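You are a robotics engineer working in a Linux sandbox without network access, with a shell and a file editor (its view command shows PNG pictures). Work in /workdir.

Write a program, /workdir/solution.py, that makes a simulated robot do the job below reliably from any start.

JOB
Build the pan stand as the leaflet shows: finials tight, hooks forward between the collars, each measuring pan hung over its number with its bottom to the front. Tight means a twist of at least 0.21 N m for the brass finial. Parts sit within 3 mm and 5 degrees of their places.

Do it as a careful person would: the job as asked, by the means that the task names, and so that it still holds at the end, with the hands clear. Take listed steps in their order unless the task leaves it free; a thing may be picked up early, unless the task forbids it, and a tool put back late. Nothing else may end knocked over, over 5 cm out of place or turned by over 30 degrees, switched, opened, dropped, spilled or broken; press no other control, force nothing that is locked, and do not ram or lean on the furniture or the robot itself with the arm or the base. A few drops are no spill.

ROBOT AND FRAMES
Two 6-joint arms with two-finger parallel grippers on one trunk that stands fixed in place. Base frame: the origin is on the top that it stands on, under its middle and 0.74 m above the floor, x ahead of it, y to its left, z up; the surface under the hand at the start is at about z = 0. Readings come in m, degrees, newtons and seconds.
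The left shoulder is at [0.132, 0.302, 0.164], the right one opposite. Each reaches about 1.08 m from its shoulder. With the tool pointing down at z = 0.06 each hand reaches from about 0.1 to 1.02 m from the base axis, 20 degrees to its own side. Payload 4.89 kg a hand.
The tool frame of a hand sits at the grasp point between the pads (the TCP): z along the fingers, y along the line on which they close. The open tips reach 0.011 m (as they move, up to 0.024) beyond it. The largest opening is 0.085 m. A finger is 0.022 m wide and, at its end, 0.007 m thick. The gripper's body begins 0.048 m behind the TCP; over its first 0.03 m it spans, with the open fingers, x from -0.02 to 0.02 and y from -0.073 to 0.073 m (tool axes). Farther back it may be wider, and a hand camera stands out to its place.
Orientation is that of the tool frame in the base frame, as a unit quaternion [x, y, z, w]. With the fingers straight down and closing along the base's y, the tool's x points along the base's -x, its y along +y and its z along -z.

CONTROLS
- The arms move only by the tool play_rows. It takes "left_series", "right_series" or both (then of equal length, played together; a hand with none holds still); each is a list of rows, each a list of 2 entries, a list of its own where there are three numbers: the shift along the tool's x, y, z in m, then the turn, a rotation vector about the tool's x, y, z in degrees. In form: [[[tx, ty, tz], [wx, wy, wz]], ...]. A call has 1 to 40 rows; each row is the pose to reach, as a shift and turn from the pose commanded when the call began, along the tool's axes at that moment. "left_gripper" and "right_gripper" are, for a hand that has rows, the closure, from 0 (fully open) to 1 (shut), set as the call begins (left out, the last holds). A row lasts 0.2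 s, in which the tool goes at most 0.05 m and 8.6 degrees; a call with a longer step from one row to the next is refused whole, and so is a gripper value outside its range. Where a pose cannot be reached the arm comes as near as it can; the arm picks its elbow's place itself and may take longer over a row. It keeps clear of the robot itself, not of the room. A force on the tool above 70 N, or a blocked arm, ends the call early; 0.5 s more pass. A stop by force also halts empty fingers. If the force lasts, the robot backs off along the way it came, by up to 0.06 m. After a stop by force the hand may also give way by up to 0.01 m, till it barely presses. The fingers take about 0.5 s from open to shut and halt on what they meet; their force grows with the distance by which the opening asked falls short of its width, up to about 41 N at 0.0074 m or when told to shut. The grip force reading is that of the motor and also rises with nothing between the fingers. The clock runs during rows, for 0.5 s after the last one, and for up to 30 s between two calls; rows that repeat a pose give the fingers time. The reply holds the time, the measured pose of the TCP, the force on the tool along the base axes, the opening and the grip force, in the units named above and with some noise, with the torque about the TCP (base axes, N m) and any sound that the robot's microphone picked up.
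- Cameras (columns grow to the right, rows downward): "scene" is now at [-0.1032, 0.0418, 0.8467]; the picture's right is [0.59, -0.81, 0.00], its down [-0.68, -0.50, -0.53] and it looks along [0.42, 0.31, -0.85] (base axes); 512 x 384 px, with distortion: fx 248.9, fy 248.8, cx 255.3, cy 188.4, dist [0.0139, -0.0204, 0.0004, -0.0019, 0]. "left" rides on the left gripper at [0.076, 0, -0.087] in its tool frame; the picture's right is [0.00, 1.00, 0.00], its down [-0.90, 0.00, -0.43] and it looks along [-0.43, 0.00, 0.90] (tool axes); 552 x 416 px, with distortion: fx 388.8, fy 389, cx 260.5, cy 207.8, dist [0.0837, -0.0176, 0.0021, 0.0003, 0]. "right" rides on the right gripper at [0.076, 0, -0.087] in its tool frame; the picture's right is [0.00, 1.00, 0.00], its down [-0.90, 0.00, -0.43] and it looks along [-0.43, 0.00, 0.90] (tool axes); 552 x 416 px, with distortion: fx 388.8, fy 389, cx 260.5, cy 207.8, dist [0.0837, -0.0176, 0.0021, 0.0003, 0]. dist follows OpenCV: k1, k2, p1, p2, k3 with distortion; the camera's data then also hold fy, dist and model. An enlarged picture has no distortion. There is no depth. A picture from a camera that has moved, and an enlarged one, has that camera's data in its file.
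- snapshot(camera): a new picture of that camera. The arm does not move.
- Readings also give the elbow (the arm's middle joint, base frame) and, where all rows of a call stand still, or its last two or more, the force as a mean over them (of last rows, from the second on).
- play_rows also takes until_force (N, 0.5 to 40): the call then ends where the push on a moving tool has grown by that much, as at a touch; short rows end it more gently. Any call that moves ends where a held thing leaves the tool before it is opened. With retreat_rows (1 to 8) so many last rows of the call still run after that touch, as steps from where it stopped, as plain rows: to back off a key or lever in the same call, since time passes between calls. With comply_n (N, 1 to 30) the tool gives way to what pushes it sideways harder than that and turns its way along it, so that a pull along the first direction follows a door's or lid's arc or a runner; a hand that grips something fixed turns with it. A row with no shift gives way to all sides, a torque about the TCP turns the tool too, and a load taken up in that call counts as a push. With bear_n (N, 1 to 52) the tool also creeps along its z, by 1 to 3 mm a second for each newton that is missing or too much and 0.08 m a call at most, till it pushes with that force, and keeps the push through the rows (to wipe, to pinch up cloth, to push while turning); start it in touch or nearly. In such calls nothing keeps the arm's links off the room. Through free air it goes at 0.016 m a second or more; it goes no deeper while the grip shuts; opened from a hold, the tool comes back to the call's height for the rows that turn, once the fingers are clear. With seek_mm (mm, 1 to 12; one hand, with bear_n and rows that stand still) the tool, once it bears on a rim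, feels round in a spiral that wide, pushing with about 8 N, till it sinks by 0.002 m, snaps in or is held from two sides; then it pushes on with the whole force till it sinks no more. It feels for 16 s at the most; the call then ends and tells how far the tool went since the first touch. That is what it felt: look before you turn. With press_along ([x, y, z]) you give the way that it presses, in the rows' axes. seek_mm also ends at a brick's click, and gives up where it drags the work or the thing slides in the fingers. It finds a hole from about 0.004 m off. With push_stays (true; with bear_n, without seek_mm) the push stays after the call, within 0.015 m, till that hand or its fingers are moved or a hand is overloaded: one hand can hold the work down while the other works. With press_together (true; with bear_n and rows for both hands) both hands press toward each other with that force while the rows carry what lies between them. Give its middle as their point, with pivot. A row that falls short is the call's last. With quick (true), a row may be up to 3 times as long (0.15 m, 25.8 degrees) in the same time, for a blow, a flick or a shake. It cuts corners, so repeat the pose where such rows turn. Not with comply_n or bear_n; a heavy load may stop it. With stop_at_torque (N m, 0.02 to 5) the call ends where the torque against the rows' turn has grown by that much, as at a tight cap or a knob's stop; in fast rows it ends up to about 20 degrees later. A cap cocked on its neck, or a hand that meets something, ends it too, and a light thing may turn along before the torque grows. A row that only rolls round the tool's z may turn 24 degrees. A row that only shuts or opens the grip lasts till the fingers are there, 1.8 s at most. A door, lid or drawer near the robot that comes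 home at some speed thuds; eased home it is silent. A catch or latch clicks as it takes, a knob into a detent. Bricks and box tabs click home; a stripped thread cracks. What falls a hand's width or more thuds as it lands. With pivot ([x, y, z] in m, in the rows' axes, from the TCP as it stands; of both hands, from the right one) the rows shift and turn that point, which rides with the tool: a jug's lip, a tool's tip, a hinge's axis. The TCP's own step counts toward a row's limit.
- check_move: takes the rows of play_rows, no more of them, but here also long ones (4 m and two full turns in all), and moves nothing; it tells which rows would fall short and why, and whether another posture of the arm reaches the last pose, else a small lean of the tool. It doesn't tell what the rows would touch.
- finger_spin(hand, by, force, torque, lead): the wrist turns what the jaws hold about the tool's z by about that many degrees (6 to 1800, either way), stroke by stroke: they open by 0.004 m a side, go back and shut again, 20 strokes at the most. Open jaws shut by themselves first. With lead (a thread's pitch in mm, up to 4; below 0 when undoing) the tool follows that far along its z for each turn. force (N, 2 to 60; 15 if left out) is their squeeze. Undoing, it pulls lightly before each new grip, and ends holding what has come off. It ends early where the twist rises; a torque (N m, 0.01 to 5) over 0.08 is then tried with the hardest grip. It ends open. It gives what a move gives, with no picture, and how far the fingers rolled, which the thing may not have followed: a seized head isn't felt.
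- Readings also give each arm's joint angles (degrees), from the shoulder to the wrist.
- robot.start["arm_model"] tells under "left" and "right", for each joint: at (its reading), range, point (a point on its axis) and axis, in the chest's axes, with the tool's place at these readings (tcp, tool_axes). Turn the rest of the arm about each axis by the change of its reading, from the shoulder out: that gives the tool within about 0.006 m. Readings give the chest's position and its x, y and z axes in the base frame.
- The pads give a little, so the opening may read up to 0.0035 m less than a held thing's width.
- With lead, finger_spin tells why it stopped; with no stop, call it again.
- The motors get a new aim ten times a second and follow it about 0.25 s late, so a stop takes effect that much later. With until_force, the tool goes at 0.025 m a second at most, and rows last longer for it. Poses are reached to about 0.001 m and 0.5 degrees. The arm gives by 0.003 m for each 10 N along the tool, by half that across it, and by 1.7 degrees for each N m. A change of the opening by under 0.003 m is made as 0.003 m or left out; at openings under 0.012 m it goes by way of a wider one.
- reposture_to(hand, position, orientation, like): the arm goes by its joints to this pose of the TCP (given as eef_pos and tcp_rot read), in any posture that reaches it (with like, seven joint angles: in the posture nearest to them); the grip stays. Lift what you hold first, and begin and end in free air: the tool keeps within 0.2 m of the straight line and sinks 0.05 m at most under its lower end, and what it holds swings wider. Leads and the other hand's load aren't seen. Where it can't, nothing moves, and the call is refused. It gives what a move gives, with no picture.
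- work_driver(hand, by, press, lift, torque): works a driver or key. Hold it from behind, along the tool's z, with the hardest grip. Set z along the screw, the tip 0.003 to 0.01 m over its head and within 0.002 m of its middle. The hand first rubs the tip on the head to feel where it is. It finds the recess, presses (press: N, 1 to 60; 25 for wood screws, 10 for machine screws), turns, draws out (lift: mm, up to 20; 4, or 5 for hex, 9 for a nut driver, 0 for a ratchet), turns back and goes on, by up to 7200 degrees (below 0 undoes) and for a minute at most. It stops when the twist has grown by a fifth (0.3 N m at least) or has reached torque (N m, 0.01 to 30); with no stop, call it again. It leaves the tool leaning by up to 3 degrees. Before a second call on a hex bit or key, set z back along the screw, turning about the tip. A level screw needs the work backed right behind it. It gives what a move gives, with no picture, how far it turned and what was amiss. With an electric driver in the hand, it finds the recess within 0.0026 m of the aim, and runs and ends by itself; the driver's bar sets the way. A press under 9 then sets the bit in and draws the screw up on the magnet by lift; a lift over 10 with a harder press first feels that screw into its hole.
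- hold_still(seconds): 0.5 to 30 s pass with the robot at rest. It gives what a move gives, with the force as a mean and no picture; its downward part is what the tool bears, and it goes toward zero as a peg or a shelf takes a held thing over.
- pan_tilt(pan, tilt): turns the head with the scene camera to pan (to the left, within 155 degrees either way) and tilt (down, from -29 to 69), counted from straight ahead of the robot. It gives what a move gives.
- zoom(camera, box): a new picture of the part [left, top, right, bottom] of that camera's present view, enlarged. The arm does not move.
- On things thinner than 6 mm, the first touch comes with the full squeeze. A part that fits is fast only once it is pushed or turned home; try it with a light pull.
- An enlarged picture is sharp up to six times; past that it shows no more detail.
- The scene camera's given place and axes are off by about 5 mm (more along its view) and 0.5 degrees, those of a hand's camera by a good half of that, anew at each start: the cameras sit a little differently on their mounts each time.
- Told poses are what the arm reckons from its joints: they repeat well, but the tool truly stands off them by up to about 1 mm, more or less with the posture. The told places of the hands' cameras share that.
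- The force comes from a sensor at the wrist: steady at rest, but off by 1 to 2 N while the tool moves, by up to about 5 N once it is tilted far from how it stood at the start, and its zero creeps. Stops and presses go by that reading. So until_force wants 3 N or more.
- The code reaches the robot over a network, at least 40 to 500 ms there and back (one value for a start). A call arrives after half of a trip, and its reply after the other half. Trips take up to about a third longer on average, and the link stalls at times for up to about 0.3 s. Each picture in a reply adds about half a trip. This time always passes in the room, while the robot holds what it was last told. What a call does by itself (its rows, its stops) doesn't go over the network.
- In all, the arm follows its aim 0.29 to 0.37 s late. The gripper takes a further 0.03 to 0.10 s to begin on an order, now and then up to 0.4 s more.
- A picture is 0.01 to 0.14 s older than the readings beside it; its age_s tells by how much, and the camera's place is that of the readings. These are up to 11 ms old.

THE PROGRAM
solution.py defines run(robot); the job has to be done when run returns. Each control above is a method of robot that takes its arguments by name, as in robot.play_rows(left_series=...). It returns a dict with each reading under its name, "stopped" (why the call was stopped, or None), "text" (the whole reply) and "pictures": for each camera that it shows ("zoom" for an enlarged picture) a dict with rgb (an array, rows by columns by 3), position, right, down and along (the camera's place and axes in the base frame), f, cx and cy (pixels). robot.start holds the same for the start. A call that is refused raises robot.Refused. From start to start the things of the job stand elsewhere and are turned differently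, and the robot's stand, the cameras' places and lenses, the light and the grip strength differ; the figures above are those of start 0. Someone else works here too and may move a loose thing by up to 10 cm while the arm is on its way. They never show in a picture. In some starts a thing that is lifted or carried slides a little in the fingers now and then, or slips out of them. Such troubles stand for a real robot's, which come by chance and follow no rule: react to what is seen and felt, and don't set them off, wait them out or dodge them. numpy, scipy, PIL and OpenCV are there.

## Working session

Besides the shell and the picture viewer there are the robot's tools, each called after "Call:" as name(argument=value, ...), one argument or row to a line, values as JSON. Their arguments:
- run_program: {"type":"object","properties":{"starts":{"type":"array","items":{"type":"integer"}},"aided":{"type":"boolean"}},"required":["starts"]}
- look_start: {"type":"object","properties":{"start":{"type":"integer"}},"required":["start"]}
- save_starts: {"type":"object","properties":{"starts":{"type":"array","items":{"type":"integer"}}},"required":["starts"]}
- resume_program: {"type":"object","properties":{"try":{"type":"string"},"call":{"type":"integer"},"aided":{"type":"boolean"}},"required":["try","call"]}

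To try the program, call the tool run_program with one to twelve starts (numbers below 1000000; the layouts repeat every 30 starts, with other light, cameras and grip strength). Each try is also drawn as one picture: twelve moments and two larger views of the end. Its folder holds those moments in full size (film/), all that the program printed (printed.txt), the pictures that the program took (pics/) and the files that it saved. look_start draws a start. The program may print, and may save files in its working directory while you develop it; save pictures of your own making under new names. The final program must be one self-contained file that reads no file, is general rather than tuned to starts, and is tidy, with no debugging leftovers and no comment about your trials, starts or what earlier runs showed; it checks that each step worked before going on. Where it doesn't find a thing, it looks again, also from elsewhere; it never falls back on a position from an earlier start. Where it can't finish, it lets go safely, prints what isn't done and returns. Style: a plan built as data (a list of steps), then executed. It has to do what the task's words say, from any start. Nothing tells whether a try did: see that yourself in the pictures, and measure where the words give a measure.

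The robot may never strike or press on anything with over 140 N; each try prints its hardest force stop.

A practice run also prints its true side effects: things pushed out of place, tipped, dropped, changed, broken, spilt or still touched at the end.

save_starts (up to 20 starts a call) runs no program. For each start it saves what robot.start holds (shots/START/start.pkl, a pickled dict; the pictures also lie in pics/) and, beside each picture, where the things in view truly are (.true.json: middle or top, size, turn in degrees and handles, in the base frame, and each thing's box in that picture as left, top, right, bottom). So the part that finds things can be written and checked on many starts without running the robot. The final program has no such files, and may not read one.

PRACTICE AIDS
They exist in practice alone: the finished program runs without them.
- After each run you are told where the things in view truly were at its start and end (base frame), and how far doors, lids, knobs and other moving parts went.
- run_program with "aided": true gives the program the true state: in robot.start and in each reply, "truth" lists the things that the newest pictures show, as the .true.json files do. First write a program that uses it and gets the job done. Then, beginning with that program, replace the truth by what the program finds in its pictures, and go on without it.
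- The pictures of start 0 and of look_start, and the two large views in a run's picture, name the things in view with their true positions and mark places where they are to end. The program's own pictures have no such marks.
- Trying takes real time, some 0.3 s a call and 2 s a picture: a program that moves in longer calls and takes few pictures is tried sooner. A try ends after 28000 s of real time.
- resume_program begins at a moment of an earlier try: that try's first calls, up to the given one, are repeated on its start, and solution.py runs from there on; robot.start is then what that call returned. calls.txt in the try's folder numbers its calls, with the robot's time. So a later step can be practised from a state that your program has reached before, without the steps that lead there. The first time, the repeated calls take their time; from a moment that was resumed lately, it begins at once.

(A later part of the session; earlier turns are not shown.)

View /workdir/runs/048_start1028/film.png

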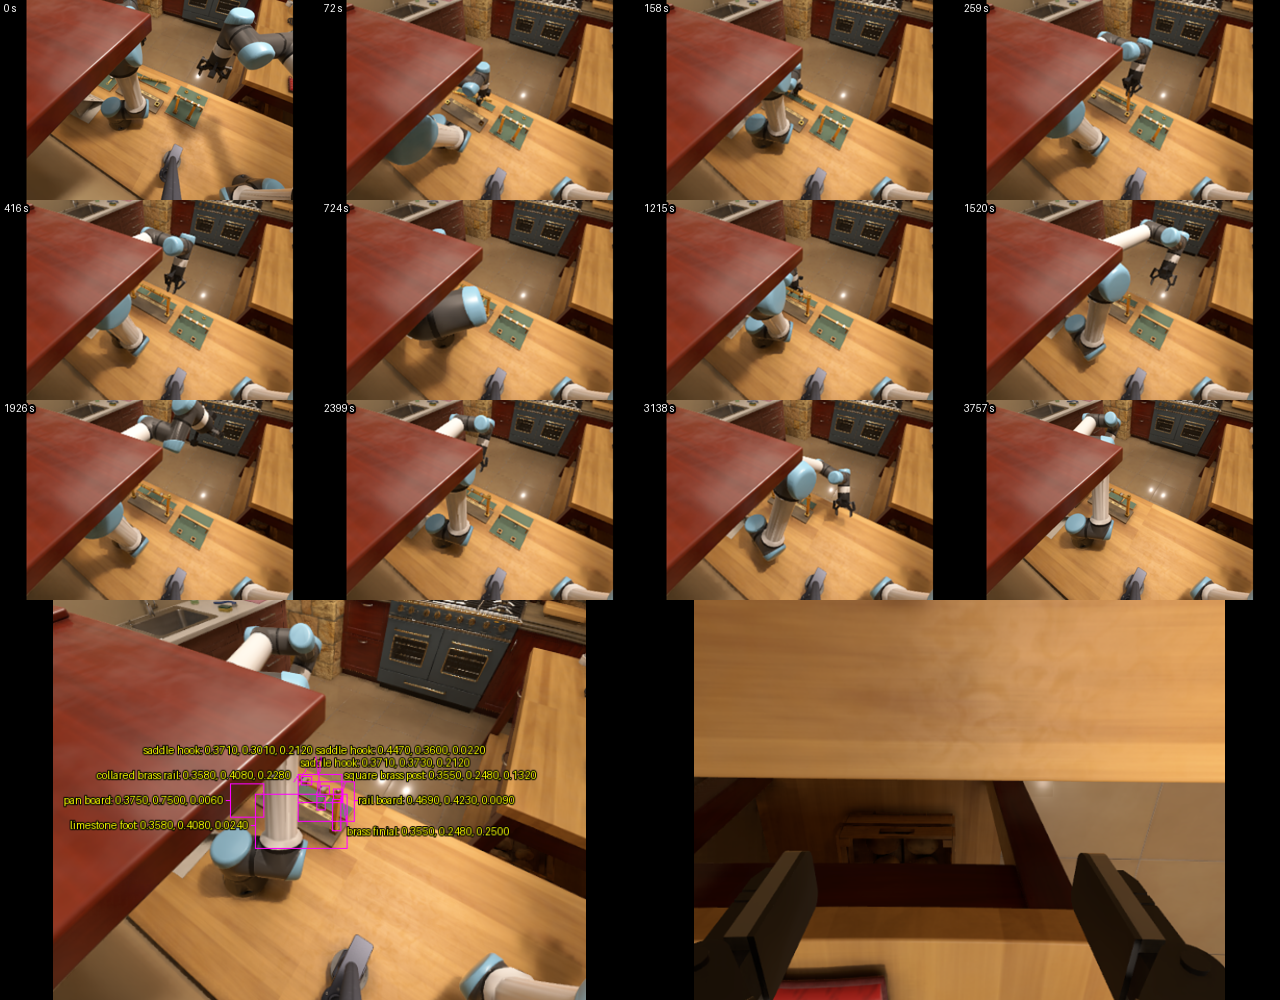

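```bash
cd /workdir; ls; wc -l src/*; ls runs | tail -15; tail -40 runs/048_start1028/notes.txt | cut -c1-200
```

```text
dev
pics
runs
shots
solution.py
src
start0
   107 src/10_geometry.py
   124 src/15_shapes.py
   109 src/20_kinematics.py
   170 src/30_motion.py
   226 src/40_vision.py
   139 src/50_parts.py
   204 src/60_bench.py
   139 src/65_finding.py
   454 src/70_handling.py
   455 src/80_job.py
  2127 total
047_start221
047_start222
047_start224
048_start1000
048_start1003
048_start1006
048_start1009
048_start1011
048_start1014
048_start1017
048_start1020
048_start1022
048_start1025
048_start1027
048_start1028
hook 3: the hook 3 is not where it was
== 20 hook 3 #1106 t=3566
   refit foot [376, 377, 378, 379, 380, 381] 0.69  [ 0.3 -0.5  0. ] mm [0.08 0.   0.  ] deg
   refit hook board [376, 377, 378, 379, 380, 381] 0.06 FAILED [-6.2  4.  -0.4] mm [0.81 0.07 0.  ] deg
   spot hook board [376, 377, 378, 379, 380, 381] [0.1  0.09 0.08] FAILED
   refit pan board [376, 377, 378, 379, 380, 381] 0.85  [ 0.8 -0.2  0.1] mm [0.04 0.03 0.07] deg
   refit rail board [376, 377, 378, 379, 380, 381] 0.81  [-0.3  2.1 -0.6] mm [-0.01  0.07 -0.04] deg
   refit 25 ml pan [376, 377, 378, 379, 380, 381] 0.59  [-0.9  0.4  0. ] mm [-0.06  0.    0.  ] deg
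   refit 40 ml pan [376, 377, 378, 379, 380, 381] 0.73  [-0.4 -0.1  0. ] mm [-0.05  0.    0.  ] deg
   refit 60 ml pan [376, 377, 378, 379, 380, 381] 0.70  [-0.7  0.2  0. ] mm [-0.07  0.    0.  ] deg
   refit 80 ml pan [376, 377, 378, 379, 380, 381] 0.69  [-0.3 -0.1  0. ] mm [0.12 0.   0.  ] deg
   change [0.5408 0.722  0.0248] 1.6
   change [0.5885 0.3038 0.013 ] 0.7
   change [0.3011 0.4407 0.0231] 0.8
   change [0.4945 0.6368 0.0175] 0.8
   changes 376 TRUE(658 45 -733 t90) TRUE(447 360 22 t81)
   study hook 3 [589.  68.  34.] [382, 383, 384] 0.41 [591.7  83.5  53.5] mm [108.    64.64  18.89] deg up [-0.9   0.14  0.41] mid [589.  66.  33.] 
   study hook 3 [371. 443. 213.] [385, 386, 387] 0.19 [359.2 445.2 236.4] mm [89.69 -1.16 12.25] deg up [0.02 0.21 0.98] mid [354. 458. 213.] 
hook 3: the hook 3 is not to be found
== 21 hook 4 #1134 t=3632
hook 4: there is no room to take the hook 1
== 21 hook 4 #1136 t=3677
   refit foot [388, 389, 390, 391, 392, 393] 0.68  [-0.1  0.1  0. ] mm [0.07 0.   0.  ] deg
   refit hook board [388, 389, 390, 391, 392, 393] 0.07 FAILED [8.8 6.3 0.3] mm [ 1.42 -0.12  0.  ] deg
   spot hook board [388, 389, 390, 391, 392, 393] [0.1  0.09 0.08] FAILED
   refit pan board [388, 389, 390, 391, 392, 393] 0.83  [0.4 0.  0.1] mm [-0.09  0.06 -0.19] deg
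   refit rail board [388, 389, 390, 391, 392, 393] 0.80  [-0.5  2.6 -0.2] mm [-0.08  0.04  0.15] deg
   refit 25 ml pan [388, 389, 390, 391, 392, 393] 0.57  [-0.6 -0.1  0. ] mm [0.13 0.   0.  ] deg
   refit 40 ml pan [388, 389, 390, 391, 392, 393] 0.73  [-0.1 -0.2  0. ] mm [-0.11  0.    0.  ] deg
   refit 60 ml pan [388, 389, 390, 391, 392, 393] 0.66  [-0.3 -0.2  0. ] mm [-0.54  0.    0.  ] deg
   refit 80 ml pan [388, 389, 390, 391, 392, 393] 0.67  [ 0.1 -0.   0. ] mm [0.01 0.   0.  ] deg
   change [0.4777 0.6122 0.0222] 1.5
   change [ 0.1514 -0.2978  0.013 ] 0.5
   change [0.2476 0.636  0.0136] 0.7
   change [0.3005 0.4398 0.0232] 0.6
   changes 388 TRUE(658 45 -733 t90) TRUE(447 360 22 t81)
   study hook 1 [446. 359.  20.] [394, 395, 396] 0.65 [419.8 362.8  12.4] mm [-15.44 -80.46  10.06] deg up [0.99 0.03 0.16] mid [446. 360.  20.] TRUE(447 360 22 t81)
hook 4: there is no room to take the hook 1
== 21 hook 4 #1158 t=3746
   TIME CAP
```

```bash
cd /workdir; cat src/65_finding.py; cat src/60_bench.py
```

```text
# ---------------------------------------------------------------- finding what has fallen or been moved

def tumble(part, views, point):
    """Poses, any way up and near a point, at which a part's edges lie on those in some pictures."""
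    cell, poses = 0.001 if part.size < 0.04 else 0.002, []
    yaws, sights = np.arange(0, 360, np.degrees(3.4 * cell / part.size)), part.sights()
    for view in views[:2]:
        frame = Pose(point, onto(Z, view.pose.p - point))
        scanner = Scanner([view], frame, 0.018 + 0.25 * part.size, part.size, cell)
        found = [scanner.scan(part.shape, yaws, 1, Pose(R=onto(way, Z)) @ Pose(-part.middle))[0] for way in sights]
        guesses = []
        for _, guess in sorted(found, key=lambda pair: -pair[0]):
            if len(guesses) < 14 and all(guess.gap(other)[1] > 20 for other in guesses):
                guesses.append(guess)
        poses += [fit(views, part.shape, guess, (2, 2, 9, 7, 7, 0.12 / part.size), spreads=(1, 0.3, 0),
                      frame=Pose(guess @ part.middle, frame.R)) for guess in guesses]
    poses = sorted((part.unshifted(views, pose) for pose in poses), key=lambda pose: -part.score(views, pose))
    return [fit(views, part.shape, pose, (2, 2, 2, 4, 4, 4), spreads=(0.6, 0.3, 0, 0), frame=Pose(pose @ part.middle))
            for pose in poses[:7]]


class Finder(Bench):

    def loose(self, but=None):
        """The parts of the stand, bar the foot, whose places are known."""
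        return [part for part in self.parts.values() if part.lies and part.pose is not None and part is not but]

    def look_round(self):
        """Takes pictures of the whole table, to tell later what has changed on it."""
        first, last = (self.parts[name].pose.p[1] for name in ('hook board', 'pan board'))
        points = np.linspace([self.wall + 0.63, last, 0], [self.wall + 0.63, first - 0.1, 0], 6)
        self.hand.grip(FULL_OPENING)
        views = [self.look_from(camera_over(point, distance, lean) for lean in (9 + 11 * (k % 2), 28, 0) for distance in (0.42, 0.37))
                 for k, point in enumerate(points)]
        self.before = [view for view in views if view]

    def review(self, views):
        """Notes which of the things on the table have been knocked aside."""
        for part in self.parts.values():
            if part.pose is not None and part.base is None and part.cell > 0.001 and angle(part.pose.R[:, 2], Z) < 5:
                old = part.pose
                if self.refit(part, views) or self.spot(part, views, old.p, 0.08 if part.lies else 0.04):
                    part.pose = part.pose if np.dot(old.gap(part.pose), [1, 0.001]) > 0.003 else old

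    def changes(self, part):
        """Takes those pictures anew; returns them and the places where something of a part's size has turned up,
        each with whether that is plain to see."""
        xs, ys = np.arange(0.12, self.wall + 0.82, 0.003), np.arange(-0.3, 1.15, 0.003)
        grid = np.stack(np.meshgrid(xs, ys, [0], indexing='ij'), -1)[:, :, 0]
        grid[..., 2] = self.floor(grid) + 0.013
        self.hand.grip(FULL_OPENING)
        pairs = [(old, view) for old in self.before for view in [self.look_from([old.tool])] if view]
        views, news, seen = [view for _, view in pairs], np.zeros(grid.shape[:2]), np.zeros(grid.shape[:2])
        bodies = [other.pose @ other.skin for other in self.loose(part)]
        self.review(views)
        bodies += [other.pose @ other.skin for other in self.loose(part)]
        for old, view in pairs:
            fingers = [screen.edges(view.pose.p, 0.02)[:, :3] for screen in view.screens]
            pixels, bare = view.project(grid), view.bare(bodies + fingers)
            news += view.inside(pixels) * view.sample(cv2.blur(view.news(old) * bare, (3, 3)), pixels)
            seen += view.inside(pixels) * view.sample(bare, pixels)
        news, places = news / (seen + 0.5), []
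        for _ in range(4):
            place = grid[np.unravel_index(cv2.GaussianBlur(news, (0, 0), min(part.size, 0.06) / 0.006).argmax(), news.shape)]
            for _ in range(6):
                near = np.linalg.norm(grid - place, axis=2) < 1.15 * part.size + 0.005
                place = np.average(grid[near], 0, news[near] + 1e-9)
            print('   change', place, round(news[near].sum(), 1))
            if news[near].sum() > 5:
                places.append((place, news[near].sum() > 18))
            news[near] = 0
        return views, places

    def study(self, part, point):
        """The score and the pose of a part near a point, any way up or in a likely pose, from pictures from three sides."""
        near, views = max(0.19, 2.3 * part.size), []
        screens = [solid for other in self.loose(part) for solid in other.solids()] + self.parts['hook board'].solids()[1:]
        leans = [(0, 0)] + list(itertools.product((30, 15, 45), (-70, 70, 0, -35, 35, -120, 120)))
        tools = [camera_over(point, distance, *lean, roll) for distance in sorted({near, max(near, 0.3), 0.41})
                 for lean in leans for roll in (0, 60, -60)]
        tools.sort(key=lambda tool: any(screen.hides(point[None], tool @ CAMERA.p)[0] for screen in screens))
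        self.hand.grip(FULL_OPENING)
        for _ in range(3):
            view = self.look_from((tool for tool in tools if all(angle(tool @ CAMERA.p - point, view.pose.p - point) > 24 for view in views)),
                                  point + 0.4 * near * np.array([X, Y, -X, -Y]))
            if view:
                view.screens += screens
                views.append(view)

        def merit(pose, likely):
            gap = leeway(self.obstacles([part]), pose @ part.skin)
            taken = any(np.linalg.norm(pose @ part.middle - other.pose @ other.middle) < 0.012 for other in self.loose(part))
            odd = 0.15 * (gap > 0.005) + 0.3 * (gap < -0.004)
            shown = 1 - np.mean([np.any([screen.hides(pose @ part.skin, view.pose.p) for screen in screens], 0) for view in views])
            return part.score(views, pose) * min(shown / 0.55, 1) + (0.05 if likely else -odd) - taken, pose

        if len(views) < 2:
            return 0, None
        seeds = [pose for pose in part.likely if np.linalg.norm(pose @ part.middle - point) < 0.05]
        fits = [merit(fit(views, part.shape, pose, (4, 6, 3, 4, 6, 4), frame=Pose(pose @ part.middle)), True) for pose in seeds]
        for rise, enough in ((0, 0.55), (0.025, 0.4)):
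            if not any(score > enough for score, _ in fits):
                fits += [merit(pose, False) for pose in tumble(part, views, point + rise * Z)]
        return max(fits, key=lambda pair: pair[0])

    def accept(self, part, pose):
        """Notes a pose, with the part's x upward or else forward if it is alike all round, and trued if it lies flat."""
        middle, R = pose @ part.middle, max(pose.R @ part.likes, key=lambda R: R[:, 0] @ [0.2, 0, 1])
        if part.size < 0.1 and angle(R[:, 2], Z) < 4:
            R = onto(R[:, 2], Z) @ R
        part.rest(None, Pose(middle - R @ part.middle, R))

    def locate(self, part, hint=None):
        """Finds a part again: near a hinted pose, where the table has changed, where it was or was to go, or round about."""
        def places():
            if hint is not None:
                part.likely.insert(0, hint)
                yield hint @ part.middle, True
            views[:], changed = self.changes(part)
            yield from changed
            yield from ((pose @ part.middle, False) for pose in part.likely if pose is not hint)
            if part.origin is not None and part.cell > 0.001 and self.spot(part, views, part.origin.p, 0.16):
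                yield part.pose @ part.middle, False

        best, views = (0, None), []
        part.lose()
        for place, plain in places():
            part.lose()
            score, pose = self.study(part, place)
            if score > max(best[0], 0.33 if plain else 0.43):
                best = score, pose
            if best[0] > 0.43:
                break
        if best[1] is None:
            raise Trouble('the %s is not to be found' % part.name)
        self.accept(part, best[1])
        self.before = views or self.before


# ---------------------------------------------------------------- knowing where things are

def camera_over(point, distance, lean=0.0, side=0.0, roll=0.0):
    """The tool pose whose camera looks at a point from above, leaning toward a side (degrees from +x)."""
    camera = Pose(point + distance * Z, turn(Z, roll) @ np.array([Y, X, -Z]).T)
    return camera.turned(turn(Z, side) @ Y, lean, point) @ CAMERA.inv()


class Bench:
    """The hand, its camera, and all that is known about the things on the table."""

    def __init__(self, robot):
        self.robot, self.parts = robot, kit()
        self.foot, self.rail = self.parts['foot'], self.parts['rail']
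        self.posts, self.hooks = ([part for part in self.parts.values() if part.shape is shape] for shape in (POST, HOOK))
        self.fixtures = [block([-900, -2000, -900], [900, 2000, 0]), block([-160, -40, 0], [0, 40, 900]),
                         block([-900, 0, 720], [100, 2000, 800])]
        self.wall = self.held = self.grip = None
        self.overviews, self.before, self.blocked, self.idle = [], [], [], []
        self.hand = Hand(robot, 'left', Pose([0.6, 0.15, 0.55], down(-25, -55)), self.obstacles)
        self.other = Hand(robot, 'right', Pose([0.48, -0.45, 0.33], down(0)), self.obstacles)
        self.lens = View(robot.start['pictures']['left'])
        self.mount = self.hand.pose.inv() @ self.lens.pose

    def obstacles(self, but=()):
        placed = [part for part in self.parts.values() if part.pose is not None and part not in (self.held, *but)]
        return self.fixtures + self.idle + [solid for part in placed for solid in part.solids()]

    def finger_room(self, tool, opening, but=()):
        """The gap round the fingers at a pose."""
        obstacles, fingers = self.obstacles(but), finger_balls(opening)
        near = list(itertools.compress(obstacles, distances(obstacles, tool.p) < 0.14))
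        return leeway(near + obstacles[:1], tool @ fingers[:, :3], fingers[:, 3])

    def room(self, tool, opening, but=()):
        """The room round the arm at a pose. The fingers may come closer than the rest."""
        q = self.hand.kin.solve(tool)
        if q is None or any(np.dot(tool.gap(other), [1, 0.0003]) < near for other, near in self.blocked):
            return -1.0
        return float(min(self.hand.kin.clearance(q, self.obstacles(but))[0], 0.008 + 2.5 * self.finger_room(tool, opening, but)))

    def look(self, at=None):
        """A picture from the hand's camera, enlarged round some points if they are given."""
        tool = self.hand.pose
        if at is None:
            picture = self.robot.snapshot(camera='left')['pictures']['left']
        else:
            pixels = self.lens.project(at, tool @ self.mount)
            low, high = pixels.min(0), pixels.max(0)
            half = self.lens.size / 2 * np.clip(((high - low + 24) / self.lens.size).max(), 0.25, 0.98)
            middle = np.clip((low + high) / 2, half, self.lens.size - half)
            picture = self.robot.zoom(camera='left', box=np.r_[middle - half, middle + half].round().tolist())['pictures']['zoom']
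        view = View(picture, tool @ self.mount, finger_screens(tool, self.hand.opening))
        view.tool = tool
        return view

    def look_from(self, tools, at=None):
        """A picture from the first of some tool poses that the arm can get to, with the fingers free to move, or None."""
        for tool in tools:
            if self.room(tool, self.hand.opening) > ROOM \
                    and all(self.finger_room(tool, opening) > 0.005 for opening in (0, 0.03, 0.06, FULL_OPENING)) \
                    and self.hand.route(tool):
                self.hand.go(tool, within=0.03)
                return self.look(at)
        return None

    def look_at(self, point, distance, roll=0.0):
        """A picture of a place, from as nearly above as the arm can get, or None."""
        leans = [(0, 0)] + list(itertools.product((15, 28, 42), (0, -45, -90, 45, 90, 180)))
        return self.look_from(camera_over(np.array(point, float), share * distance, *lean, roll + more)
                              for more in (0, 60, -60) for lean in leans for share in (1, 0.82))

    def refit(self, part, views, slack=None, pivot=(0, 0, 0)):
        """Brings a part's pose up to date if the pictures show it about there. A pan's wall mirrors what
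        it stands on and may show no edges."""
        pose = fit(views, part.shape, part.pose, slack or part.slack, frame=Pose(part.pose @ pivot))
        if part.score(views, pose) < part.enough * (0.68 if part.rivals else 1) or self.outdone(part, views, pose):
            return False
        part.pose = pose
        return True

    def floor(self, points):
        """The height of the foot, the board or the table under points."""
        slabs = [part.solids()[0] for part in self.parts.values() if not part.lies and part.pose is not None]
        under = distances(slabs, points * [1, 1, 0] + 0.006 * Z) < 0
        return (under.T * [slab.pose.p[2] + slab.half[2] for slab in slabs]).T.max(0)

    def outdone(self, part, views, pose):
        """Whether the same kind of part in another size fits a place better."""
        for other in part.rivals:
            guess = pose.shifted((other.levels[0] - part.levels[0]) * max(pose.R[2, 2], 0) * Z)
            if other.score(views, fit(views, other.shape, guess, part.slack, spreads=(0.4, 0, 0))) > part.score(views, pose):
                return True
        return False

    def spot(self, part, views, centre, reach):
        """Searches pictures for a part within reach of a place."""
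        twins = [other.pose.p for other in self.parts.values()
                 if other.shape is part.shape and other is not part and other.pose is not None]
        size = part.size + np.hypot(*part.middle[:2])
        scanners = [Scanner(views, Pose([*centre[:2], z]), reach, size, part.cell) for z in part.levels]
        guesses = [guess for scanner in scanners for _, guess in scanner.scan(part.shape, part.yaws, 4)]
        poses = [fit(views, part.shape, guess, part.slack, spreads=(0.4, 0, 0)) for guess in guesses]
        poses = [part.unshifted(views, pose) for pose in poses if all(np.linalg.norm(pose.p - twin) > 0.012 for twin in twins)
                 and (len(part.levels) == 1 or part is self.rail or abs(pose.p[2] - min(part.levels) - self.floor(pose.p)) < 0.008)]
        scores = np.array([part.score(views, pose) for pose in poses])
        for k in np.argsort(-scores):
            if scores[k] >= part.enough and not self.outdone(part, views, poses[k]):
                part.pose = poses[k]
                return True
        return False

    def search(self, part, centre=None, reach=0.15):
        """Looks for a part round a place (its last one if none is given), from one side after another."""
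        centre = np.array([*(part.pose.p if centre is None else centre)[:2], part.levels[0] + part.top])
        distance = 0.42 - centre[2] if part.cell > 0.001 else 0.2
        for offset in ((0.04, 0, 0), (0.12, 0, 0), (0.02, 0.11, 0), (0.02, -0.11, 0), (-0.06, 0, 0)):
            view = self.look_at(centre + np.array(offset) * distance / 0.4, distance)
            if view and self.spot(part, [view], centre, reach):
                return view
        raise Trouble('the %s is not to be seen' % part.name)

    def park_right_arm(self):
        if self.other.line(self.other.home, 0.16):
            raise Trouble('the right arm is still in the way')
        self.idle = self.other.solids()

    def change_hands(self):
        """Parks the hand at work and lets the other one take over."""
        self.hand.go(self.hand.home, opening=FULL_OPENING)
        self.hand, self.other, self.idle = self.other, self.hand, self.hand.solids()

    def find_wall(self):
        """The wall behind the robot meets the table in a dark line."""
        xs, ys = np.arange(-0.42, -0.16, 0.002), np.arange(-0.55, -0.1, 0.005)
        grid = np.stack([*np.meshgrid(xs, ys, indexing='ij'), np.zeros((len(xs), len(ys)))], -1)
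        for pan in (-110, -125, -95):
            self.robot.pan_tilt(pan=pan, tilt=69)
            view = View(self.robot.snapshot(camera='scene')['pictures']['scene'])
            shade = np.median(view.sample(view.rgb, view.project(grid)).mean(2), axis=1)
            dip = 1 - shade[7:-7] / np.minimum(shade[:-14], shade[14:])
            if dip.max() > 0.1:
                self.wall = xs[7 + dip.argmax()] + 0.004
                self.fixtures.append(block([-900, -2000, 0], [self.wall * 1000, 2000, 2000]))
                self.robot.pan_tilt(pan=32, tilt=52)
                return
        raise Trouble('the wall behind the arm is not to be seen')

    def survey(self):
        """Finds the boards and the foot, and on the boards the parts."""
        parts, x = self.parts, self.wall + 0.63
        views = [view for view in (self.look_at([x, y, 0], 0.42) for y in (0.4, 0.14)) if view]
        self.find(parts['hook board'], views, [x, 0.12], 0.2)
        board = parts['hook board']
        for k, y in enumerate((0.05, -0.05), 1):
            parts['post %d' % k].rest(board, Pose([-0.1, y, 0.012]))
        for k, y in enumerate((-0.072, -0.024, 0.024, 0.072), 1):
            parts['hook %d' % k].rest(board, Pose([0, y, 0.075]))
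        for k, y in enumerate((-0.05, 0.05), 1):
            self.find(parts['finial %d' % k], views, board.pose @ [0.095, y, 0], 0.05)
        views += [view for view in (self.look_at(p, 0.42) for p in ([x + 0.1, 0.5, 0], [x, 0.8, 0])) if view]
        self.find(self.foot, views, [x - 0.08, 0.47], (0.16, 0.22))
        self.find(self.rail, views, [x + 0.08, 0.5], (0.15, 0.22))
        self.find(parts['rail board'], views, [x + 0.08, self.foot.pose.p[1]], (0.1, 0.12))
        self.find(parts['pan board'], views, [x, 0.82], 0.2)
        board = parts['pan board'].pose
        edge = [board.p[0] - 0.205, 0.54, 0]
        self.fixtures += [block([-120, 0, 0], [0, 1000, 300]).placed(Pose(edge, turn(Y, -25))),
                          block([-600, 0, 0], [-125, 1000, 272]).placed(Pose(edge))]
        for name in PANS:
            self.spot(parts[name], views, board.p, (0.22, 0.18))
        self.overviews = views

    def find(self, part, views, centre, reach):
        if not self.spot(part, views, centre, reach):
            self.search(part, centre, np.add(reach, 0.08))

    def calibrate(self):
        """Learns how the camera really sits on the hand, from pictures of a socket with the hand rolled."""
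        for y in (-0.16, 0.16, -0.16):
            place = self.foot.pose @ [0.05, 0.62 * y, 0]
            place[0] = max(place[0], self.wall + 0.6)
            stances = [(0.25, -10), (0.25, 110), (0.15, 140), (0.15, 30), (0.15, -80), (0.25, -130)]
            shifts = [(x, aside, up) for x, aside in ((0, 0), (0.05, 0), (0.05, -0.04), (0.09, -0.06)) for up in (0, 0.05)]
            views = [self.look_from(Pose(place + z * Z + shift, down(yaw)) for shift in shifts) for z, yaw in stances]
            views = [view for view in views if view]
            if len(views) < 4:
                continue
            every, pose = views + self.overviews, self.foot.pose
            pose = fit(every, FOOT, pose.levelled(), [5, 5, 0, 0, 0, 1], [3, 3, 6, 0.4, 0.4, 0.4], (1, 0.5, 0.2))
            pose = fit(every, FOOT_MARKS, pose, [3, 3, 0, 0, 0, 1], [3, 3, 3, 0.4, 0.4, 0.4], (0.1, 0, 0))
            if min(support([view], FOOT_MARKS, pose) for view in views) > 0.4:
                self.mount, self.foot.pose = views[0].tool.inv() @ views[0].pose, pose
                for name, part in self.parts.items():
                    if 'board' in name:
                        part.pose = part.pose.levelled()
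                        self.refit(part, self.overviews, self.foot.slack)
                    elif part.base is None and part.pose is not None and part is not self.foot:
                        self.refit(part, self.overviews)
                return
            self.overviews = [self.search(self.foot)]
        raise Trouble('the pictures of the foot do not agree')
```

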